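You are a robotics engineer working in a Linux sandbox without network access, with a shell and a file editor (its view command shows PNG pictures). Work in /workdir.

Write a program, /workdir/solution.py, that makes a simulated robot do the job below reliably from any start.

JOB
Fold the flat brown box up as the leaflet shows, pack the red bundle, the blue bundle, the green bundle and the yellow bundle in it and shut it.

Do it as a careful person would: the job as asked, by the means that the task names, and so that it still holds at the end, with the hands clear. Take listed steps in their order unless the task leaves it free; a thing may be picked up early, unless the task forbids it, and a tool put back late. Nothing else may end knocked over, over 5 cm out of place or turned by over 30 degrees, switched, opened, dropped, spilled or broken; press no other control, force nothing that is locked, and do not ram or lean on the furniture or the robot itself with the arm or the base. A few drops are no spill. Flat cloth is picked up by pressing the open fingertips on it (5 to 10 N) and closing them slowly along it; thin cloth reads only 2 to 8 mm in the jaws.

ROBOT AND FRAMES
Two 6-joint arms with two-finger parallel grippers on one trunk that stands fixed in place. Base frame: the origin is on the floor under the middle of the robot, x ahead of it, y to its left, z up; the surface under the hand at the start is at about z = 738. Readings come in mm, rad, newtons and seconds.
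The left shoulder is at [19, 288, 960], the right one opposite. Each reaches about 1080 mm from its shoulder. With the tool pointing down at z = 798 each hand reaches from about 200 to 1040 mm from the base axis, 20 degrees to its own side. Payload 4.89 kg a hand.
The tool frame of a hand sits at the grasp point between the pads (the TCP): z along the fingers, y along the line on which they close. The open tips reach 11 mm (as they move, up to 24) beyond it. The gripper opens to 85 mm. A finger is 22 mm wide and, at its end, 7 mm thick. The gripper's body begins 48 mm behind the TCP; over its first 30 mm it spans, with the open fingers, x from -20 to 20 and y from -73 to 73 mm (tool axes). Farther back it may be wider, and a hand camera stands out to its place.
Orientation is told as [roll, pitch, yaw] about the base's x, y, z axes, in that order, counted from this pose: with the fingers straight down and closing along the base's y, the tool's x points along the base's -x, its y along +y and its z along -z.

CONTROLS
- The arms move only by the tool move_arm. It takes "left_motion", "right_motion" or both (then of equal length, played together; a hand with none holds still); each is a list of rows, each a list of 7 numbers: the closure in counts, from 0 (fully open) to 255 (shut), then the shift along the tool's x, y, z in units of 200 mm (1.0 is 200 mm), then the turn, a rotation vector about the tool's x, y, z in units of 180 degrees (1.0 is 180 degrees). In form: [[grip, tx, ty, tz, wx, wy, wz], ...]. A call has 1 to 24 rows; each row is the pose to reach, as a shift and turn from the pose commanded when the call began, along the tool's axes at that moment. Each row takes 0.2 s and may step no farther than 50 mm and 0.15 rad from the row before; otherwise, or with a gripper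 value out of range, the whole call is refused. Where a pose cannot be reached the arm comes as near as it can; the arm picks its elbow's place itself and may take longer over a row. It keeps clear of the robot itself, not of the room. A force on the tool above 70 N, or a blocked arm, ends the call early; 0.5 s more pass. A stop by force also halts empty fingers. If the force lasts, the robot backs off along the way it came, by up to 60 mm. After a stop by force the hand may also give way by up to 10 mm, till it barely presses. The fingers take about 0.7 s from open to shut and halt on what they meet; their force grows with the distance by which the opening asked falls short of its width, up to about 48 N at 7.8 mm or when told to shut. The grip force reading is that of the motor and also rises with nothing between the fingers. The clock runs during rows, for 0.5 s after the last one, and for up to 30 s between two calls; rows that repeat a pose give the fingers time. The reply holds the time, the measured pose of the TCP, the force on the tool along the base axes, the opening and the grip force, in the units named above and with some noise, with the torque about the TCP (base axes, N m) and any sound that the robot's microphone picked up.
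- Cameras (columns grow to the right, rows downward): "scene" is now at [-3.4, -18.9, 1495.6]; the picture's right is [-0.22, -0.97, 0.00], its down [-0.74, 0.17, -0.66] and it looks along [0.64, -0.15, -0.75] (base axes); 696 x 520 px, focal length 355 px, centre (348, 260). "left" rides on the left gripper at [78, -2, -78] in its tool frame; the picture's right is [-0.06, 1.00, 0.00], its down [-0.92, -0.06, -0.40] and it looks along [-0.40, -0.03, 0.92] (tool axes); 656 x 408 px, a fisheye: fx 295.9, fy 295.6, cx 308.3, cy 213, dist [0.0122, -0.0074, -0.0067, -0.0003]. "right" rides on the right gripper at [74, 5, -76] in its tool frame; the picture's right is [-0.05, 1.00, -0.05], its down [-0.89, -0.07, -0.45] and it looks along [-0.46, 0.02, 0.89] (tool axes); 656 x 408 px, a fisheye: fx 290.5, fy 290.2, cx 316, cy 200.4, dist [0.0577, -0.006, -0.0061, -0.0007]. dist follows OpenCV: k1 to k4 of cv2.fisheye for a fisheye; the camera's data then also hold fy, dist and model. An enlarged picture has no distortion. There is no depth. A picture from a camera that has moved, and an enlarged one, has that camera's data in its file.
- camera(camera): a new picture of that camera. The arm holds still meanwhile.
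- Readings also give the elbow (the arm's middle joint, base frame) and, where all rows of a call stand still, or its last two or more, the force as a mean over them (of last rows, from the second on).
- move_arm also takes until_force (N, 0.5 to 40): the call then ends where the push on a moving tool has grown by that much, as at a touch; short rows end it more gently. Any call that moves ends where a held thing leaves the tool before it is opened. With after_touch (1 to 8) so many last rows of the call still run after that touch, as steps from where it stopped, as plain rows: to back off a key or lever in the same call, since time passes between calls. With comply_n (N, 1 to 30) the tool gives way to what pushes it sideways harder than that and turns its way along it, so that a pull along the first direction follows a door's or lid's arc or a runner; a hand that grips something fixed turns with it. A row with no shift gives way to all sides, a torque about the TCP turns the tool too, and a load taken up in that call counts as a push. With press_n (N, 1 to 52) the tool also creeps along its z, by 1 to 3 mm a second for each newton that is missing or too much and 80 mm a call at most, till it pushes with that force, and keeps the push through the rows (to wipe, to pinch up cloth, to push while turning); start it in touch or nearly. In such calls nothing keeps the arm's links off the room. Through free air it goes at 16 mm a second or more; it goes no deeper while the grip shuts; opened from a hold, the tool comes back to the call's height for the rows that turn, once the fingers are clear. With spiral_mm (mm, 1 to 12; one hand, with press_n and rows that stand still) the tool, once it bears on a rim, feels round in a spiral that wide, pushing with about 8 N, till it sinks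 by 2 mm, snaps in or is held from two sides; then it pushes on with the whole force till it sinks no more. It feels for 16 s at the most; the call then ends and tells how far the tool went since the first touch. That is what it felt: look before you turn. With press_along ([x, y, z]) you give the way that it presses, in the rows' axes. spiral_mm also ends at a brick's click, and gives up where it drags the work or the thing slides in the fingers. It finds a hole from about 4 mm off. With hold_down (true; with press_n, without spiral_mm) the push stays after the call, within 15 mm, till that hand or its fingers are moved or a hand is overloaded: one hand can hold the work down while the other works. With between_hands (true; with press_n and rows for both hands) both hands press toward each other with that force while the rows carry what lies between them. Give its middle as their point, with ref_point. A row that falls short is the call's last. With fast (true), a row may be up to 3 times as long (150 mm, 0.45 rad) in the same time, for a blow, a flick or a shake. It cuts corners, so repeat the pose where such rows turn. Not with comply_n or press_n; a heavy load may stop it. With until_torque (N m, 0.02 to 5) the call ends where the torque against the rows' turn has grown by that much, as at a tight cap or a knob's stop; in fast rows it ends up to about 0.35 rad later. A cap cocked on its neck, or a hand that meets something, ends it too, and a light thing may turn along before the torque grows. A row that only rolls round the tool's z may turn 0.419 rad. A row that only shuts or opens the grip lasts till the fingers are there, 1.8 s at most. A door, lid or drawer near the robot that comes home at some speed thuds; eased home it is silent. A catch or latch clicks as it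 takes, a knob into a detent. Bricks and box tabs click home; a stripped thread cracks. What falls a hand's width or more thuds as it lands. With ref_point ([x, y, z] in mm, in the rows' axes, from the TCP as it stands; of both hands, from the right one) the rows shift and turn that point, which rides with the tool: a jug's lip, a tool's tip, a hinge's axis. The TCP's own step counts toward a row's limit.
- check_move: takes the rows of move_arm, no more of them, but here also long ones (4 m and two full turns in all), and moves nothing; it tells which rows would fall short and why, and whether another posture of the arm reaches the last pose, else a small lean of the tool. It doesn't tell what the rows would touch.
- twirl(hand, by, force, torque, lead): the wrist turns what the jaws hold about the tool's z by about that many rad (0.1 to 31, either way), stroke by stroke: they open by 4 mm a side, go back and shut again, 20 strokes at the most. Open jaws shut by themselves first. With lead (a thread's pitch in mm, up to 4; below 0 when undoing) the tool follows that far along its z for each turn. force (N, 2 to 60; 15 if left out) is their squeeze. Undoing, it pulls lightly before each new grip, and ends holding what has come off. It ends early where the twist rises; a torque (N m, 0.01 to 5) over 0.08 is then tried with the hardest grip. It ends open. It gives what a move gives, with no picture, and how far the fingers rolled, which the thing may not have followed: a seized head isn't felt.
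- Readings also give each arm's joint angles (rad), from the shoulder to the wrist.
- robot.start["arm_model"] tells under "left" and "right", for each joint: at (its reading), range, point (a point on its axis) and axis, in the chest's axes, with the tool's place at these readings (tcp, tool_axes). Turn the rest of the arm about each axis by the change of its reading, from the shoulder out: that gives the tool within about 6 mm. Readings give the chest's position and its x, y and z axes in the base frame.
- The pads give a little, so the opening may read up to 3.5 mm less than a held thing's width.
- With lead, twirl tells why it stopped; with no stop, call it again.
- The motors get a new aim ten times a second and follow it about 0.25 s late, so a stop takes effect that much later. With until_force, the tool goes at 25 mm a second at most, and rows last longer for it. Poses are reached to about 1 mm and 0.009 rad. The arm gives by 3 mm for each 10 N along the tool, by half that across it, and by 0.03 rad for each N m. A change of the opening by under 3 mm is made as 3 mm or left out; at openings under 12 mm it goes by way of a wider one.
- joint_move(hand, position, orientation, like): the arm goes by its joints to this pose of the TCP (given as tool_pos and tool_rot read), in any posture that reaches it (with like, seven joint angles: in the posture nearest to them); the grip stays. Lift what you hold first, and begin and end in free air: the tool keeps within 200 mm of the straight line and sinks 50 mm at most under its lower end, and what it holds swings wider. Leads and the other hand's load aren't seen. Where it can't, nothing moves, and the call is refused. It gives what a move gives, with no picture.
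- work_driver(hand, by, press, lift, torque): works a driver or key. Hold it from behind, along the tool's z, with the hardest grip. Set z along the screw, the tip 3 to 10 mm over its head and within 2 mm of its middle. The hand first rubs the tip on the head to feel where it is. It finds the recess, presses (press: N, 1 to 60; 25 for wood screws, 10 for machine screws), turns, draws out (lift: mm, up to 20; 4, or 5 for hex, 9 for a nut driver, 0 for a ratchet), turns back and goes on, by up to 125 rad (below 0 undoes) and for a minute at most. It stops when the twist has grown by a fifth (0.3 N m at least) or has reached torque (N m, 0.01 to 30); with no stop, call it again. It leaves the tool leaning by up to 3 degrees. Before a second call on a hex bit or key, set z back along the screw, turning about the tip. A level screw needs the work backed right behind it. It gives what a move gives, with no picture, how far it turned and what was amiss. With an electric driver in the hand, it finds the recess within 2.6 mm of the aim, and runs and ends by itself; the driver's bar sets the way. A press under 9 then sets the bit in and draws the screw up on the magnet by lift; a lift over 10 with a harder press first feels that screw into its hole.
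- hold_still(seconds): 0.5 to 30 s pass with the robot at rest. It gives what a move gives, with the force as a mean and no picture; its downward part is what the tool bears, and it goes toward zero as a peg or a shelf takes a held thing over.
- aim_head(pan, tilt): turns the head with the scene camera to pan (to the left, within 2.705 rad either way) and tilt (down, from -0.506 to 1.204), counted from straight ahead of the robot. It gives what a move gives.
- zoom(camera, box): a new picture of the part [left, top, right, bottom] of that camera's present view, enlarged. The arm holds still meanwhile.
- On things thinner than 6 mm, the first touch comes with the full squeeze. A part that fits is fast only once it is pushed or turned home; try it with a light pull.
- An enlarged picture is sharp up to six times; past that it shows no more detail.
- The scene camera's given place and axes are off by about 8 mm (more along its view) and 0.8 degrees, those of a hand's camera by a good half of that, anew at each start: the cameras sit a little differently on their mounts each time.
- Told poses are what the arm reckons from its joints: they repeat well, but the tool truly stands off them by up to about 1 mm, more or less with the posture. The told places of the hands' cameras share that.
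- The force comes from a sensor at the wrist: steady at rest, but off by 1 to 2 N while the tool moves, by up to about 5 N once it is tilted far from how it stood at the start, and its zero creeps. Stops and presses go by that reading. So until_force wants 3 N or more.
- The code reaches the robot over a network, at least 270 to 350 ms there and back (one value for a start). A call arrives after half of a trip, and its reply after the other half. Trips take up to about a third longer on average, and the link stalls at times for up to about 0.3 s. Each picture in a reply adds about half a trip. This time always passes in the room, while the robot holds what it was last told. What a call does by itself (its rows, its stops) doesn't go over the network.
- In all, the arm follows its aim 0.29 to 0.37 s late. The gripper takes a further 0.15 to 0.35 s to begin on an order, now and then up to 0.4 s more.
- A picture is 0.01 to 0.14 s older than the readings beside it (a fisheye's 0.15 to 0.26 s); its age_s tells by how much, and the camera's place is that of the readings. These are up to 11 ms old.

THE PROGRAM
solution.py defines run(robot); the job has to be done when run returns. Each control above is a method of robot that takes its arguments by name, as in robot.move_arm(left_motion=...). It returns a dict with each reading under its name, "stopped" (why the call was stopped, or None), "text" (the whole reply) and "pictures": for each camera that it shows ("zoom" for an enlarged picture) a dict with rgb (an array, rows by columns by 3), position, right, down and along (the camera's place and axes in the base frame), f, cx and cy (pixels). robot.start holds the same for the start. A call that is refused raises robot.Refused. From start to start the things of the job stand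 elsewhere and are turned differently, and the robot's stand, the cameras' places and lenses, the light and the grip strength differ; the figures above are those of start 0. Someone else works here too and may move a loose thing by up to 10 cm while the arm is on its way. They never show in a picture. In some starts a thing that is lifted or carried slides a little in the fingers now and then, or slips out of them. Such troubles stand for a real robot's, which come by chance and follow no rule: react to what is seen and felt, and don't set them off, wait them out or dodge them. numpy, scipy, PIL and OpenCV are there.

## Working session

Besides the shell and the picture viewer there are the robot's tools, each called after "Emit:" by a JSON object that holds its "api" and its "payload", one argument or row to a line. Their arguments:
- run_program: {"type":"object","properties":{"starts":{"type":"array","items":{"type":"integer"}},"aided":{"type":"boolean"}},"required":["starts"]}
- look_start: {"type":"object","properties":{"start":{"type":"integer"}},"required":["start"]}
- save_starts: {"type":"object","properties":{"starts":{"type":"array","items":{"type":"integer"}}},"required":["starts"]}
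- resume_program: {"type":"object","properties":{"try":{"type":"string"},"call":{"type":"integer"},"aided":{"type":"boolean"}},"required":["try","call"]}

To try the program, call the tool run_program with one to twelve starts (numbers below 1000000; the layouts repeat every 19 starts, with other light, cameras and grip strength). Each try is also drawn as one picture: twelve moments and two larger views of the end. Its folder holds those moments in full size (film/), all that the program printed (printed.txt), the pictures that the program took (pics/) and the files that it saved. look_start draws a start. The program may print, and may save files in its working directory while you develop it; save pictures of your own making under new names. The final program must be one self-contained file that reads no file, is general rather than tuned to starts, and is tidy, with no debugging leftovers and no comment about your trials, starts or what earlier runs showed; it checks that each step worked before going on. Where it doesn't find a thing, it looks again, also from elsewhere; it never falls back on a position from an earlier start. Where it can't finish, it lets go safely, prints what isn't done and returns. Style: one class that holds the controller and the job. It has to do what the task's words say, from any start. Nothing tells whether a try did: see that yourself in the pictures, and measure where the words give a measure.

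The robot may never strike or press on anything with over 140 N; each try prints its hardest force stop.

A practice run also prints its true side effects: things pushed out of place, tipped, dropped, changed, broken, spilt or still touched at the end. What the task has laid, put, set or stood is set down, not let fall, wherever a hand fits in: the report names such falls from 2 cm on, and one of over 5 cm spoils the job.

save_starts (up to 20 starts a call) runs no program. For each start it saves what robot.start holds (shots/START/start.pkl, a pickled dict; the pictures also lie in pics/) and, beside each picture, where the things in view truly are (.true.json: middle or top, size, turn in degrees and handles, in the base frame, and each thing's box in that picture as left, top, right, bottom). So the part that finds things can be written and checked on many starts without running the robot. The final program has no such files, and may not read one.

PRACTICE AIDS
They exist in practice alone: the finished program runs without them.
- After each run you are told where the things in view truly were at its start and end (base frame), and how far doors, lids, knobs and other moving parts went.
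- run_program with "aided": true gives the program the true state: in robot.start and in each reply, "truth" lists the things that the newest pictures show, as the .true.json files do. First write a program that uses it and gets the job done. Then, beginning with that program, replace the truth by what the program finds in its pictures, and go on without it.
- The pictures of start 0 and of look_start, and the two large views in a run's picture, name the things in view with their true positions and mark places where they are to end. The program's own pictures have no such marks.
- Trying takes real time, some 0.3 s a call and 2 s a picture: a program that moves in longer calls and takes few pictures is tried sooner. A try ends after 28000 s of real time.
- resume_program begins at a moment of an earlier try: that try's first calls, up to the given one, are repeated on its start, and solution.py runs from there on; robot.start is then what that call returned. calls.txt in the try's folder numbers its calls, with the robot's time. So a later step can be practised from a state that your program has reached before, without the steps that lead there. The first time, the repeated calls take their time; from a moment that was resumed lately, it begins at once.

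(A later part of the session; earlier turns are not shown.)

Emit:
{"api": "run_program", "payload": {
  "starts": [10,11,12,13,14,15,16,17,18],
  "aided": true
}}

```text
start 10: the program crashed; ended at 6 s after 5 calls; force stops 0; side effects: none; picture: runs/033_start10/film.png
truly, at the start (base frame, mm): flat brown box middle [593.0, -93.0, 751.0], turned 9.0 degrees; red bundle middle [713.0, -368.0, 762.0], turned -67.0 degrees; flat brown box inside top [593.0, -91.0, 753.0], turned 9.0 degrees; blue bundle middle [419.0, -400.0, 762.0], turned -2.0 degrees; green bundle middle [430.0, -269.0, 762.0], turned -172.0 degrees; yellow bundle middle [514.0, -344.0, 762.0], turned -156.0 degrees; flat brown box back wall middle [577.0, 9.0, 751.0], turned to -0.0 degrees (shut 90.0, open 0.0); flat brown box lid middle [562.0, 106.0, 751.0], turned to 0.0 degrees (shut 90.0, open 0.0); flat brown box left back ear middle [461.0, -10.0, 751.0], turned to 0.0 degrees (shut 90.0, open 0.0); flat brown box left lid wing middle [454.0, 92.0, 751.0], turned to 0.0 degrees (shut 90.0, open 0.0); flat brown box right back ear middle [693.0, 27.0, 751.0], turned to 0.0 degrees (shut 90.0, open 0.0); flat brown box right lid wing middle [668.0, 126.0, 751.0], turned to 0.0 degrees (shut 90.0, open 0.0); flat brown box lid flap middle [547.0, 198.0, 751.0], turned to 0.0 degrees (shut 90.0, open 0.0); flat brown box left side middle [476.0, -111.0, 751.0], turned to 0.0 degrees (shut 90.0, open 0.0); flat brown box right side middle [710.0, -75.0, 751.0], turned to 0.0 degrees (shut 90.0, open 0.0); flat brown box inner wall middle [617.0, -244.0, 751.0], turned to 0.0 degrees (shut 90.0, open 0.0)
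truly, at the end (base frame, mm): flat brown box middle [593.0, -93.0, 751.0], turned 9.0 degrees; red bundle middle [713.0, -368.0, 762.0], turned -67.0 degrees; flat brown box inside top [593.0, -91.0, 753.0], turned 9.0 degrees; blue bundle middle [419.0, -400.0, 762.0], turned -2.0 degrees; green bundle middle [430.0, -269.0, 762.0], turned -172.0 degrees; yellow bundle middle [514.0, -344.0, 762.0], turned -156.0 degrees; flat brown box lid flap middle [547.0, 198.0, 751.0], turned to 0.0 degrees (shut 90.0, open 0.0); new module middle [585.0, 485.0, 765.0], turned -98.0 degrees
truly, parts that move: flat brown box back wall turns from 90 (shut) to 0 (open) degrees: -0 at the start, -0 to -0 on the way, -0 at the end; flat brown box lid turns from 90 (shut) to 0 (open) degrees: 0 at the start, 0 to 0 on the way, 0 at the end; flat brown box left back ear turns from 90 (shut) to 0 (open) degrees: 0 at the start, 0 to 0 on the way, 0 at the end; flat brown box left lid wing turns from 90 (shut) to 0 (open) degrees: 0 at the start, 0 to 0 on the way, 0 at the end; flat brown box right back ear turns from 90 (shut) to 0 (open) degrees: 0 at the start, 0 to 0 on the way, 0 at the end; flat brown box right lid wing turns from 90 (shut) to 0 (open) degrees: 0 at the start, 0 to 0 on the way, 0 at the end; flat brown box lid flap turns from 90 (shut) to 0 (open) degrees: 0 at the start, 0 to 0 on the way, 0 at the end; flat brown box left side turns from 90 (shut) to 0 (open) degrees: 0 at the start, 0 to 0 on the way, 0 at the end
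Traceback (most recent call last):
  File "solution.py", line 195, in run
    s.track(); D['frame']=(s.c,s.B)
                           ^^^
AttributeError: 'Job' object has no attribute 'c'. Did you mean: 'sc'?

start 11: the program crashed; ended at 7 s after 5 calls; force stops 0; side effects: none; picture: runs/033_start11/film.png
truly, at the start (base frame, mm): flat brown box middle [609.0, -252.0, 748.0], turned -18.0 degrees; red bundle middle [701.0, -728.0, 759.0], turned -3.0 degrees; flat brown box inside top [609.0, -250.0, 749.0], turned -18.0 degrees; blue bundle middle [574.0, -540.0, 759.0], turned -161.0 degrees; green bundle middle [522.0, -603.0, 759.0], turned 64.0 degrees; yellow bundle middle [495.0, -679.0, 759.0], turned -146.0 degrees; flat brown box left back ear middle [529.0, -117.0, 748.0], turned to 0.0 degrees (shut 90.0, open 0.0); flat brown box left lid wing middle [570.0, -24.0, 748.0], turned to 0.0 degrees (shut 90.0, open 0.0); flat brown box left side middle [497.0, -215.0, 748.0], turned to 0.0 degrees (shut 90.0, open 0.0); flat brown box back wall middle [641.0, -153.0, 748.0], turned to -0.0 degrees (shut 90.0, open 0.0); flat brown box lid middle [672.0, -60.0, 748.0], turned to 0.0 degrees (shut 90.0, open 0.0); flat brown box lid flap middle [701.0, 29.0, 748.0], turned to 0.0 degrees (shut 90.0, open 0.0); flat brown box left front ear middle [464.0, -315.0, 748.0], turned to -0.0 degrees (shut 90.0, open 0.0); flat brown box right lid wing middle [776.0, -91.0, 748.0], turned to 0.0 degrees (shut 90.0, open 0.0); flat brown box front wall middle [577.0, -350.0, 748.0], turned to -0.0 degrees (shut 90.0, open 0.0); flat brown box right back ear middle [753.0, -191.0, 748.0], turned to 0.0 degrees (shut 90.0, open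 0.0)
truly, at the end (base frame, mm): flat brown box middle [609.0, -252.0, 748.0], turned -18.0 degrees; red bundle middle [701.0, -728.0, 759.0], turned -3.0 degrees; flat brown box inside top [609.0, -250.0, 749.0], turned -18.0 degrees; blue bundle middle [574.0, -540.0, 759.0], turned -161.0 degrees; green bundle middle [522.0, -603.0, 759.0], turned 64.0 degrees; yellow bundle middle [495.0, -679.0, 759.0], turned -146.0 degrees; flat brown box inner wall middle [561.0, -396.0, 748.0], turned to 0.0 degrees (shut 90.0, open 0.0); new module middle [610.0, 287.0, 760.0], turned -95.0 degrees; flat brown box wall top middle [569.0, -373.0, 748.0], turned to -0.0 degrees (shut 90.0, open 0.0); flat brown box left front ear middle [464.0, -315.0, 748.0], turned to -0.0 degrees (shut 90.0, open 0.0); flat brown box front wall middle [577.0, -350.0, 748.0], turned to -0.0 degrees (shut 90.0, open 0.0); torch case middle [711.0, 409.0, 777.0], turned -95.0 degrees; flat brown box right front ear middle [688.0, -388.0, 748.0], turned to -0.0 degrees (shut 90.0, open 0.0)
truly, parts that move: flat brown box left back ear turns from 90 (shut) to 0 (open) degrees: 0 at the start, 0 to 0 on the way, 0 at the end; flat brown box left lid wing turns from 90 (shut) to 0 (open) degrees: 0 at the start, 0 to 0 on the way, 0 at the end; flat brown box left side turns from 90 (shut) to 0 (open) degrees: 0 at the start, 0 to 0 on the way, 0 at the end; flat brown box back wall turns from 90 (shut) to 0 (open) degrees: -0 at the start, -0 to -0 on the way, -0 at the end; flat brown box lid turns from 90 (shut) to 0 (open) degrees: 0 at the start, 0 to 0 on the way, 0 at the end; flat brown box lid flap turns from 90 (shut) to 0 (open) degrees: 0 at the start, 0 to 0 on the way,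 0 at the end; flat brown box left front ear turns from 90 (shut) to 0 (open) degrees: -0 at the start, -0 to -0 on the way, -0 at the end; flat brown box right lid wing turns from 90 (shut) to 0 (open) degrees: 0 at the start, 0 to 0 on the way, 0 at the end
Traceback (most recent call last):
  File "solution.py", line 195, in run
    s.track(); D['frame']=(s.c,s.B)
                           ^^^
AttributeError: 'Job' object has no attribute 'c'. Did you mean: 'sc'?

start 12: the program crashed; ended at 6 s after 5 calls; force stops 0; side effects: none; picture: runs/033_start12/film.png
truly, at the start (base frame, mm): flat brown box middle [671.0, -123.0, 744.0], turned 23.0 degrees; red bundle middle [799.0, -511.0, 754.0], turned 32.0 degrees; flat brown box inside top [671.0, -121.0, 745.0], turned 23.0 degrees; blue bundle middle [654.0, -370.0, 754.0], turned 166.0 degrees; green bundle middle [678.0, -549.0, 754.0], turned 160.0 degrees; yellow bundle middle [556.0, -487.0, 754.0], turned -30.0 degrees; flat brown box lid middle [593.0, 62.0, 744.0], turned to -0.0 degrees (shut 90.0, open 0.0); flat brown box left lid wing middle [492.0, 23.0, 744.0], turned to 0.0 degrees (shut 90.0, open 0.0); flat brown box back wall middle [631.0, -28.0, 744.0], turned to -0.0 degrees (shut 90.0, open 0.0); flat brown box left back ear middle [523.0, -75.0, 744.0], turned to 0.0 degrees (shut 90.0, open 0.0); flat brown box left front ear middle [604.0, -266.0, 744.0], turned to -0.0 degrees (shut 90.0, open 0.0); flat brown box lid flap middle [556.0, 149.0, 744.0], turned to 0.0 degrees (shut 90.0, open 0.0); flat brown box right lid wing middle [691.0, 108.0, 744.0], turned to 0.0 degrees (shut 90.0, open 0.0); flat brown box left side middle [563.0, -169.0, 744.0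], turned to 0.0 degrees (shut 90.0, open 0.0); flat brown box right back ear middle [740.0, 18.0, 744.0], turned to 0.0 degrees (shut 90.0, open 0.0); flat brown box right side middle [780.0, -76.0, 744.0], turned to 0.0 degrees (shut 90.0, open 0.0)
truly, at the end (base frame, mm): flat brown box middle [671.0, -123.0, 744.0], turned 23.0 degrees; red bundle middle [799.0, -511.0, 754.0], turned 32.0 degrees; flat brown box inside top [671.0, -121.0, 745.0], turned 23.0 degrees; blue bundle middle [654.0, -370.0, 754.0], turned 166.0 degrees; green bundle middle [678.0, -549.0, 754.0], turned 160.0 degrees; yellow bundle middle [556.0, -487.0, 754.0], turned -30.0 degrees; new module middle [662.0, 425.0, 757.0], turned -96.0 degrees; flat brown box lid flap middle [556.0, 149.0, 744.0], turned to 0.0 degrees (shut 90.0, open 0.0)
truly, parts that move: flat brown box lid turns from 90 (shut) to 0 (open) degrees: -0 at the start, -0 to -0 on the way, -0 at the end; flat brown box left lid wing turns from 90 (shut) to 0 (open) degrees: 0 at the start, 0 to 0 on the way, 0 at the end; flat brown box back wall turns from 90 (shut) to 0 (open) degrees: -0 at the start, -0 to -0 on the way, -0 at the end; flat brown box left back ear turns from 90 (shut) to 0 (open) degrees: 0 at the start, 0 to 0 on the way, 0 at the end; flat brown box left front ear turns from 90 (shut) to 0 (open) degrees: -0 at the start, -0 to -0 on the way, -0 at the end; flat brown box lid flap turns from 90 (shut) to 0 (open) degrees: 0 at the start, 0 to 0 on the way, 0 at the end; flat brown box right lid wing turns from 90 (shut) to 0 (open) degrees: 0 at the start, 0 to 0 on the way, 0 at the end; flat brown box left side turns from 90 (shut) to 0 (open) degrees: 0 at the start, 0 to 0 on the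 way, 0 at the end
Traceback (most recent call last):
  File "solution.py", line 195, in run
    s.track(); D['frame']=(s.c,s.B)
                           ^^^
AttributeError: 'Job' object has no attribute 'c'. Did you mean: 'sc'?

start 13: the program crashed; ended at 6 s after 5 calls; force stops 0; side effects: none; picture: runs/033_start13/film.png
truly, at the start (base frame, mm): flat brown box middle [611.0, 20.0, 740.0], turned -13.0 degrees; red bundle middle [754.0, -375.0, 751.0], turned -93.0 degrees; flat brown box inside top [611.0, 22.0, 741.0], turned -13.0 degrees; blue bundle middle [598.0, -324.0, 751.0], turned -25.0 degrees; green bundle middle [722.0, -270.0, 751.0], turned -86.0 degrees; yellow bundle middle [532.0, -413.0, 751.0], turned 7.0 degrees; flat brown box left side middle [496.0, 47.0, 740.0], turned to 0.0 degrees (shut 90.0, open 0.0); flat brown box left back ear middle [520.0, 147.0, 740.0], turned to 0.0 degrees (shut 90.0, open 0.0); flat brown box back wall middle [635.0, 120.0, 740.0], turned to -0.0 degrees (shut 90.0, open 0.0); flat brown box left front ear middle [472.0, -55.0, 740.0], turned to -0.0 degrees (shut 90.0, open 0.0); flat brown box front wall middle [587.0, -81.0, 740.0], turned to -0.0 degrees (shut 90.0, open 0.0); flat brown box wall top middle [582.0, -105.0, 740.0], turned to -0.0 degrees (shut 90.0, open 0.0); flat brown box left lid wing middle [553.0, 244.0, 740.0], turned to 0.0 degrees (shut 90.0, open 0.0); flat brown box lid middle [657.0, 216.0, 740.0], turned to 0.0 degrees (shut 90.0, open 0.0); flat brown box right side middle [726.0, -7.0, 740.0], turned to 0.0 degrees (shut 90.0, open 0.0); flat brown box right back ear middle [749.0, 93.0, 740.0], turned to 0.0 degrees (shut 90.0, open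 0.0)
truly, at the end (base frame, mm): flat brown box middle [611.0, 20.0, 740.0], turned -13.0 degrees; red bundle middle [754.0, -375.0, 751.0], turned -93.0 degrees; flat brown box inside top [611.0, 22.0, 741.0], turned -13.0 degrees; blue bundle middle [598.0, -324.0, 751.0], turned -25.0 degrees; green bundle middle [722.0, -270.0, 751.0], turned -86.0 degrees; yellow bundle middle [532.0, -413.0, 751.0], turned 7.0 degrees; flat brown box left lid wing middle [553.0, 244.0, 740.0], turned to 0.0 degrees (shut 90.0, open 0.0); flat brown box left back ear middle [520.0, 147.0, 740.0], turned to 0.0 degrees (shut 90.0, open 0.0); flat brown box lid flap middle [679.0, 307.0, 740.0], turned to 0.0 degrees (shut 90.0, open 0.0)
truly, parts that move: flat brown box left side turns from 90 (shut) to 0 (open) degrees: 0 at the start, 0 to 0 on the way, 0 at the end; flat brown box left back ear turns from 90 (shut) to 0 (open) degrees: 0 at the start, 0 to 0 on the way, 0 at the end; flat brown box back wall turns from 90 (shut) to 0 (open) degrees: -0 at the start, -0 to -0 on the way, -0 at the end; flat brown box left front ear turns from 90 (shut) to 0 (open) degrees: -0 at the start, -0 to -0 on the way, -0 at the end; flat brown box front wall turns from 90 (shut) to 0 (open) degrees: -0 at the start, -0 to -0 on the way, -0 at the end; flat brown box wall top turns from 90 (shut) to 0 (open) degrees: -0 at the start, -0 to -0 on the way, -0 at the end; flat brown box left lid wing turns from 90 (shut) to 0 (open) degrees: 0 at the start, 0 to 0 on the way, 0 at the end; flat brown box lid turns from 90 (shut) to 0 (open) degrees: 0 at the start, 0 to 0 on the way, 0 at the end
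Traceback (most recent call last):
  File "solution.py", line 195, in run
    s.track(); D['frame']=(s.c,s.B)
                           ^^^
AttributeError: 'Job' object has no attribute 'c'. Did you mean: 'sc'?

start 14: the program ran to its end; ended at 32 s after 17 calls; force stops 0; side effects: none; picture: runs/033_start14/film.png
truly, at the start (base frame, mm): flat brown box middle [554.0, 92.0, 733.0], turned 18.0 degrees; red bundle middle [566.0, -379.0, 744.0], turned -30.0 degrees; flat brown box inside top [553.0, 93.0, 734.0], turned 18.0 degrees; blue bundle middle [508.0, -165.0, 744.0], turned 94.0 degrees; green bundle middle [696.0, -401.0, 744.0], turned 43.0 degrees; yellow bundle middle [473.0, -354.0, 744.0], turned 136.0 degrees; flat brown box front wall middle [586.0, -6.0, 733.0], turned to -0.0 degrees (shut 90.0, open 0.0); flat brown box wall top middle [594.0, -30.0, 733.0], turned to -0.0 degrees (shut 90.0, open 0.0); flat brown box inner wall middle [602.0, -53.0, 733.0], turned to 0.0 degrees (shut 90.0, open 0.0); flat brown box left side middle [442.0, 55.0, 733.0], turned to 0.0 degrees (shut 90.0, open 0.0); flat brown box left front ear middle [475.0, -45.0, 733.0], turned to -0.0 degrees (shut 90.0, open 0.0); flat brown box right side middle [666.0, 129.0, 733.0], turned to 0.0 degrees (shut 90.0, open 0.0); flat brown box right front ear middle [699.0, 28.0, 733.0], turned to -0.0 degrees (shut 90.0, open 0.0); flat brown box back wall middle [522.0, 190.0, 733.0], turned to -0.0 degrees (shut 90.0, open 0.0); flat brown box left back ear middle [410.0, 153.0, 733.0], turned to 0.0 degrees (shut 90.0, open 0.0); flat brown box right back ear middle [634.0, 226.0, 733.0], turned to 0.0 degrees (shut 90.0, open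 0.0)
truly, at the end (base frame, mm): flat brown box middle [554.0, 92.0, 733.0], turned 18.0 degrees; red bundle middle [566.0, -379.0, 744.0], turned -30.0 degrees; flat brown box inside top [553.0, 93.0, 734.0], turned 18.0 degrees; blue bundle middle [508.0, -165.0, 744.0], turned 94.0 degrees; green bundle middle [696.0, -401.0, 744.0], turned 43.0 degrees; yellow bundle middle [473.0, -354.0, 744.0], turned 136.0 degrees; flat brown box lid flap middle [462.0, 372.0, 733.0], turned to 0.0 degrees (shut 90.0, open 0.0); flat brown box lid middle [491.0, 283.0, 733.0], turned to -0.0 degrees (shut 90.0, open 0.0); flat brown box right lid wing middle [593.0, 319.0, 733.0], turned to 0.0 degrees (shut 90.0, open 0.0); flat brown box left lid wing middle [387.0, 252.0, 733.0], turned to 0.0 degrees (shut 90.0, open 0.0); flat brown box back wall middle [522.0, 190.0, 733.0], turned to -0.0 degrees (shut 90.0, open 0.0); flat brown box right back ear middle [634.0, 226.0, 733.0], turned to 0.0 degrees (shut 90.0, open 0.0); flat brown box left back ear middle [410.0, 153.0, 733.0], turned to 0.0 degrees (shut 90.0, open 0.0)
truly, parts that move: flat brown box front wall turns from 90 (shut) to 0 (open) degrees: -0 at the start, -0 to -0 on the way, -0 at the end; flat brown box wall top turns from 90 (shut) to 0 (open) degrees: -0 at the start, -0 to -0 on the way, -0 at the end; flat brown box inner wall turns from 90 (shut) to 0 (open) degrees: 0 at the start, 0 to 0 on the way, 0 at the end; flat brown box left side turns from 90 (shut) to 0 (open) degrees: 0 at the start, 0 to 0 on the way, 0 at the end; flat brown box left front ear turns from 90 (shut) to 0 (open) degrees: -0 at the start, -0 to -0 on the way, -0 at the end; flat brown box right side turns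 from 90 (shut) to 0 (open) degrees: 0 at the start, 0 to 0 on the way, 0 at the end; flat brown box right front ear turns from 90 (shut) to 0 (open) degrees: -0 at the start, -0 to -0 on the way, -0 at the end; flat brown box back wall turns from 90 (shut) to 0 (open) degrees: -0 at the start, -0 to -0 on the way, -0 at the end

start 15: the program crashed; ended at 6 s after 5 calls; force stops 0; side effects: none; picture: runs/033_start15/film.png
truly, at the start (base frame, mm): flat brown box middle [629.0, -35.0, 736.0], turned 43.0 degrees; red bundle middle [545.0, -290.0, 748.0], turned -108.0 degrees; flat brown box inside top [627.0, -34.0, 738.0], turned 43.0 degrees; blue bundle middle [693.0, -315.0, 748.0], turned -60.0 degrees; green bundle middle [771.0, -444.0, 748.0], turned 146.0 degrees; yellow bundle middle [614.0, -430.0, 748.0], turned -121.0 degrees; flat brown box back wall middle [558.0, 40.0, 736.0], turned to -0.0 degrees (shut 90.0, open 0.0); flat brown box lid middle [491.0, 112.0, 736.0], turned to -0.0 degrees (shut 90.0, open 0.0); flat brown box right back ear middle [644.0, 120.0, 736.0], turned to 0.0 degrees (shut 90.0, open 0.0); flat brown box left back ear middle [472.0, -41.0, 736.0], turned to 0.0 degrees (shut 90.0, open 0.0); flat brown box right lid wing middle [568.0, 188.0, 736.0], turned to 0.0 degrees (shut 90.0, open 0.0); flat brown box left lid wing middle [410.0, 40.0, 736.0], turned to 0.0 degrees (shut 90.0, open 0.0); flat brown box right side middle [715.0, 46.0, 736.0], turned to 0.0 degrees (shut 90.0, open 0.0); flat brown box left side middle [542.0, -116.0, 736.0], turned to 0.0 degrees (shut 90.0, open 0.0); flat brown box lid flap middle [427.0, 180.0, 736.0], turned to 0.0 degrees (shut 90.0, open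 0.0); flat brown box front wall middle [699.0, -110.0, 736.0], turned to -0.0 degrees (shut 90.0, open 0.0)
truly, at the end (base frame, mm): flat brown box middle [629.0, -35.0, 736.0], turned 43.0 degrees; red bundle middle [545.0, -290.0, 748.0], turned -108.0 degrees; flat brown box inside top [627.0, -34.0, 738.0], turned 43.0 degrees; blue bundle middle [693.0, -315.0, 748.0], turned -60.0 degrees; green bundle middle [771.0, -444.0, 748.0], turned 146.0 degrees; yellow bundle middle [614.0, -430.0, 748.0], turned -121.0 degrees; flat brown box lid flap middle [427.0, 180.0, 736.0], turned to 0.0 degrees (shut 90.0, open 0.0); flat brown box right lid wing middle [568.0, 188.0, 736.0], turned to 0.0 degrees (shut 90.0, open 0.0)
truly, parts that move: flat brown box back wall turns from 90 (shut) to 0 (open) degrees: -0 at the start, -0 to -0 on the way, -0 at the end; flat brown box lid turns from 90 (shut) to 0 (open) degrees: -0 at the start, -0 to -0 on the way, -0 at the end; flat brown box right back ear turns from 90 (shut) to 0 (open) degrees: 0 at the start, 0 to 0 on the way, 0 at the end; flat brown box left back ear turns from 90 (shut) to 0 (open) degrees: 0 at the start, 0 to 0 on the way, 0 at the end; flat brown box right lid wing turns from 90 (shut) to 0 (open) degrees: 0 at the start, 0 to 0 on the way, 0 at the end; flat brown box left lid wing turns from 90 (shut) to 0 (open) degrees: 0 at the start, 0 to 0 on the way, 0 at the end; flat brown box right side turns from 90 (shut) to 0 (open) degrees: 0 at the start, 0 to 0 on the way, 0 at the end; flat brown box left side turns from 90 (shut) to 0 (open) degrees: 0 at the start, 0 to 0 on the way, 0 at the end
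Traceback (most recent call last):
  File "solution.py", line 195, in run
    s.track(); D['frame']=(s.c,s.B)
                           ^^^
AttributeError: 'Job' object has no attribute 'c'. Did you mean: 'sc'?

start 16: the program ran to its end; ended at 28 s after 17 calls; force stops 0; side effects: none; picture: runs/033_start16/film.png
truly, at the start (base frame, mm): flat brown box middle [581.0, 7.0, 750.0], turned 11.0 degrees; red bundle middle [664.0, -305.0, 762.0], turned 133.0 degrees; flat brown box inside top [581.0, 8.0, 752.0], turned 11.0 degrees; blue bundle middle [697.0, -191.0, 763.0], turned 176.0 degrees; green bundle middle [429.0, -200.0, 762.0], turned 10.0 degrees; yellow bundle middle [532.0, -356.0, 762.0], turned -21.0 degrees; flat brown box back wall middle [562.0, 108.0, 750.0], turned to -0.0 degrees (shut 90.0, open 0.0); flat brown box lid middle [544.0, 204.0, 750.0], turned to -0.0 degrees (shut 90.0, open 0.0); flat brown box left back ear middle [446.0, 86.0, 750.0], turned to 0.0 degrees (shut 90.0, open 0.0); flat brown box left lid wing middle [437.0, 187.0, 750.0], turned to 0.0 degrees (shut 90.0, open 0.0); flat brown box right back ear middle [678.0, 129.0, 750.0], turned to 0.0 degrees (shut 90.0, open 0.0); flat brown box right lid wing middle [650.0, 227.0, 750.0], turned to 0.0 degrees (shut 90.0, open 0.0); flat brown box left side middle [465.0, -15.0, 750.0], turned to -0.0 degrees (shut 90.0, open 0.0); flat brown box lid flap middle [527.0, 296.0, 750.0], turned to 0.0 degrees (shut 90.0, open 0.0); flat brown box right side middle [697.0, 28.0, 750.0], turned to 0.0 degrees (shut 90.0, open 0.0); flat brown box inner wall middle [609.0, -143.0, 750.0], turned to -0.0 degrees (shut 90.0, open 0.0)
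truly, at the end (base frame, mm): flat brown box middle [581.0, 7.0, 750.0], turned 11.0 degrees; red bundle middle [664.0, -305.0, 762.0], turned 133.0 degrees; flat brown box inside top [581.0, 8.0, 752.0], turned 11.0 degrees; blue bundle middle [697.0, -191.0, 763.0], turned 176.0 degrees; green bundle middle [429.0, -200.0, 762.0], turned 10.0 degrees; yellow bundle middle [532.0, -356.0, 762.0], turned -21.0 degrees; flat brown box lid flap middle [527.0, 296.0, 750.0], turned to 0.0 degrees (shut 90.0, open 0.0); flat brown box left front ear middle [485.0, -119.0, 750.0], turned to -0.0 degrees (shut 90.0, open 0.0); flat brown box inner wall middle [609.0, -143.0, 750.0], turned to -0.0 degrees (shut 90.0, open 0.0); flat brown box lid middle [544.0, 204.0, 750.0], turned to -0.0 degrees (shut 90.0, open 0.0); flat brown box left lid wing middle [437.0, 187.0, 750.0], turned to 0.0 degrees (shut 90.0, open 0.0); flat brown box wall top middle [605.0, -119.0, 750.0], turned to -0.0 degrees (shut 90.0, open 0.0); flat brown box front wall middle [600.0, -95.0, 750.0], turned to -0.0 degrees (shut 90.0, open 0.0); flat brown box right lid wing middle [650.0, 227.0, 750.0], turned to 0.0 degrees (shut 90.0, open 0.0)
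truly, parts that move: flat brown box back wall turns from 90 (shut) to 0 (open) degrees: -0 at the start, -0 to -0 on the way, -0 at the end; flat brown box lid turns from 90 (shut) to 0 (open) degrees: -0 at the start, -0 to -0 on the way, -0 at the end; flat brown box left back ear turns from 90 (shut) to 0 (open) degrees: 0 at the start, 0 to 0 on the way, 0 at the end; flat brown box left lid wing turns from 90 (shut) to 0 (open) degrees: 0 at the start, 0 to 0 on the way, 0 at the end; flat brown box right back ear turns from 90 (shut) to 0 (open) degrees: 0 at the start, 0 to 0 on the way, 0 at the end; flat brown box right lid wing turns from 90 (shut) to 0 (open) degrees: 0 at the start, 0 to 0 on the way, 0 at the end; flat brown box left side turns from 90 (shut) to 0 (open) degrees: -0 at the start, -0 to -0 on the way, -0 at the end; flat brown box lid flap turns from 90 (shut) to 0 (open) degrees: 0 at the start, 0 to 0 on the way, 0 at the end

start 17: the program ran to its end; ended at 31 s after 17 calls; force stops 0; side effects: none; picture: runs/033_start17/film.png
truly, at the start (base frame, mm): flat brown box middle [668.0, 137.0, 745.0], turned 16.0 degrees; red bundle middle [610.0, -308.0, 756.0], turned 2.0 degrees; flat brown box inside top [667.0, 138.0, 747.0], turned 16.0 degrees; blue bundle middle [733.0, -236.0, 756.0], turned 5.0 degrees; green bundle middle [828.0, -293.0, 756.0], turned 90.0 degrees; yellow bundle middle [648.0, -87.0, 756.0], turned -54.0 degrees; flat brown box left side middle [554.0, 105.0, 745.0], turned to 0.0 degrees (shut 90.0, open 0.0); flat brown box left back ear middle [526.0, 203.0, 745.0], turned to 0.0 degrees (shut 90.0, open 0.0); flat brown box left front ear middle [583.0, 3.0, 745.0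], turned to -0.0 degrees (shut 90.0, open 0.0); flat brown box back wall middle [640.0, 236.0, 745.0], turned to -0.0 degrees (shut 90.0, open 0.0); flat brown box front wall middle [696.0, 37.0, 745.0], turned to -0.0 degrees (shut 90.0, open 0.0); flat brown box left lid wing middle [508.0, 304.0, 745.0], turned to 0.0 degrees (shut 90.0, open 0.0); flat brown box wall top middle [702.0, 13.0, 745.0], turned to -0.0 degrees (shut 90.0, open 0.0); flat brown box inner wall middle [709.0, -10.0, 745.0], turned to 0.0 degrees (shut 90.0, open 0.0); flat brown box lid middle [613.0, 330.0, 745.0], turned to 0.0 degrees (shut 90.0, open 0.0); flat brown box right side middle [782.0, 169.0, 745.0], turned to 0.0 degrees (shut 90.0, open 0.0)
truly, at the end (base frame, mm): flat brown box middle [668.0, 137.0, 745.0], turned 16.0 degrees; red bundle middle [610.0, -308.0, 756.0], turned 2.0 degrees; flat brown box inside top [667.0, 138.0, 747.0], turned 16.0 degrees; blue bundle middle [733.0, -236.0, 756.0], turned 5.0 degrees; green bundle middle [828.0, -293.0, 756.0], turned 90.0 degrees; yellow bundle middle [648.0, -87.0, 756.0], turned -54.0 degrees; flat brown box left lid wing middle [508.0, 304.0, 745.0], turned to 0.0 degrees (shut 90.0, open 0.0); flat brown box lid middle [613.0, 330.0, 745.0], turned to 0.0 degrees (shut 90.0, open 0.0); flat brown box left back ear middle [526.0, 203.0, 745.0], turned to 0.0 degrees (shut 90.0, open 0.0); flat brown box lid flap middle [588.0, 420.0, 745.0], turned to 0.0 degrees (shut 90.0, open 0.0); flat brown box back wall middle [640.0, 236.0, 745.0], turned to -0.0 degrees (shut 90.0, open 0.0)
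truly, parts that move: flat brown box left side turns from 90 (shut) to 0 (open) degrees: 0 at the start, 0 to 0 on the way, 0 at the end; flat brown box left back ear turns from 90 (shut) to 0 (open) degrees: 0 at the start, 0 to 0 on the way, 0 at the end; flat brown box left front ear turns from 90 (shut) to 0 (open) degrees: -0 at the start, -0 to -0 on the way, -0 at the end; flat brown box back wall turns from 90 (shut) to 0 (open) degrees: -0 at the start, -0 to -0 on the way, -0 at the end; flat brown box front wall turns from 90 (shut) to 0 (open) degrees: -0 at the start, -0 to -0 on the way, -0 at the end; flat brown box left lid wing turns from 90 (shut) to 0 (open) degrees: 0 at the start, 0 to 0 on the way, 0 at the end; flat brown box wall top turns from 90 (shut) to 0 (open) degrees: -0 at the start, -0 to -0 on the way, -0 at the end; flat brown box inner wall turns from 90 (shut) to 0 (open) degrees: 0 at the start, 0 to 0 on the way, 0 at the end

start 18: the program ran to its end; ended at 31 s after 17 calls; force stops 0; side effects: none; picture: runs/033_start18/film.png
truly, at the start (base frame, mm): flat brown box middle [570.0, 58.0, 739.0], turned -8.0 degrees; red bundle middle [562.0, -338.0, 750.0], turned 172.0 degrees; flat brown box inside top [570.0, 60.0, 740.0], turned -8.0 degrees; blue bundle middle [701.0, -167.0, 750.0], turned 105.0 degrees; green bundle middle [730.0, -277.0, 750.0], turned 10.0 degrees; yellow bundle middle [820.0, -301.0, 750.0], turned 39.0 degrees; flat brown box back wall middle [584.0, 160.0, 739.0], turned to -0.0 degrees (shut 90.0, open 0.0); flat brown box right side middle [687.0, 42.0, 739.0], turned to 0.0 degrees (shut 90.0, open 0.0); flat brown box right back ear middle [701.0, 144.0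, 739.0], turned to 0.0 degrees (shut 90.0, open 0.0); flat brown box front wall middle [556.0, -44.0, 739.0], turned to -0.0 degrees (shut 90.0, open 0.0); flat brown box lid middle [597.0, 257.0, 739.0], turned to 0.0 degrees (shut 90.0, open 0.0); flat brown box right front ear middle [673.0, -62.0, 739.0], turned to -0.0 degrees (shut 90.0, open 0.0); flat brown box left side middle [453.0, 74.0, 739.0], turned to 0.0 degrees (shut 90.0, open 0.0); flat brown box right lid wing middle [705.0, 246.0, 739.0], turned to 0.0 degrees (shut 90.0, open 0.0); flat brown box left back ear middle [467.0, 176.0, 739.0], turned to 0.0 degrees (shut 90.0, open 0.0); flat brown box wall top middle [553.0, -69.0, 739.0], turned to -0.0 degrees (shut 90.0, open 0.0)
truly, at the end (base frame, mm): flat brown box middle [570.0, 58.0, 739.0], turned -8.0 degrees; red bundle middle [562.0, -338.0, 750.0], turned 172.0 degrees; flat brown box inside top [570.0, 60.0, 740.0], turned -8.0 degrees; blue bundle middle [701.0, -167.0, 750.0], turned 105.0 degrees; green bundle middle [730.0, -277.0, 750.0], turned 10.0 degrees; yellow bundle middle [820.0, -301.0, 750.0], turned 39.0 degrees; flat brown box left lid wing middle [490.0, 275.0, 739.0], turned to 0.0 degrees (shut 90.0, open 0.0); flat brown box lid flap middle [610.0, 350.0, 739.0], turned to 0.0 degrees (shut 90.0, open 0.0); flat brown box lid middle [597.0, 257.0, 739.0], turned to 0.0 degrees (shut 90.0, open 0.0); flat brown box left back ear middle [467.0, 176.0, 739.0], turned to 0.0 degrees (shut 90.0, open 0.0); flat brown box right front ear middle [673.0, -62.0, 739.0], turned to -0.0 degrees (shut 90.0, open 0.0); flat brown box inner wall middle [549.0, -93.0, 739.0], turned to 0.0 degrees (shut 90.0, open 0.0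); flat brown box back wall middle [584.0, 160.0, 739.0], turned to -0.0 degrees (shut 90.0, open 0.0)
truly, parts that move: flat brown box back wall turns from 90 (shut) to 0 (open) degrees: -0 at the start, -0 to -0 on the way, -0 at the end; flat brown box right side turns from 90 (shut) to 0 (open) degrees: 0 at the start, 0 to 0 on the way, 0 at the end; flat brown box right back ear turns from 90 (shut) to 0 (open) degrees: 0 at the start, 0 to 0 on the way, 0 at the end; flat brown box front wall turns from 90 (shut) to 0 (open) degrees: -0 at the start, -0 to -0 on the way, -0 at the end; flat brown box lid turns from 90 (shut) to 0 (open) degrees: 0 at the start, 0 to 0 on the way, 0 at the end; flat brown box right front ear turns from 90 (shut) to 0 (open) degrees: -0 at the start, -0 to -0 on the way, -0 at the end; flat brown box left side turns from 90 (shut) to 0 (open) degrees: 0 at the start, 0 to 0 on the way, 0 at the end; flat brown box right lid wing turns from 90 (shut) to 0 (open) degrees: 0 at the start, 0 to 0 on the way, 0 at the end
```

```bash
cd /workdir; mkdir -p survey; for d in runs/*; do [ -f $d/survey.pkl ] && cp $d/survey.pkl survey/${d##*start}.pkl; done; ls survey | wc -l; cat runs/0[34]*/log.txt | grep -i 'short\|>>' | tail -12 | cut -c1-160
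```

```text
11
   >> 9  | right hand out of reach, approached as far as the arm can: row 10 (row 10: joint 6 at its end (1 is at the shoulder); short by 7.0 mm and 0.105 rad)
   !! short right [-15.   10.7  -0.3]
   >> 11  | right hand out of reach, approached as far as the arm can: row 21 (row 21: joint 3 at its end (1 is at the shoulder); short by 10.0 mm and 0.122 rad
   !! short right [-15.   10.5   0.1]
   !! short right [-33.8  21.1  -1.3]
   !! short right [-79.1  74.   -3.8]
   !! short right [ 38.3 -40.   -0.1]
   >> 9  | right hand out of reach, approached as far as the arm can: row 7 (row 7: joint 6 at its end (1 is at the shoulder); short by 8.0 mm and 0.105 rad)
   !! short right [ 6.5 89.2 -0.2]
   !! short right [ 6.5 89.1  0.1]
   !! short right [101.8  44.6  -0.3]
   !! short right [306.  -12.1  -1. ]
```

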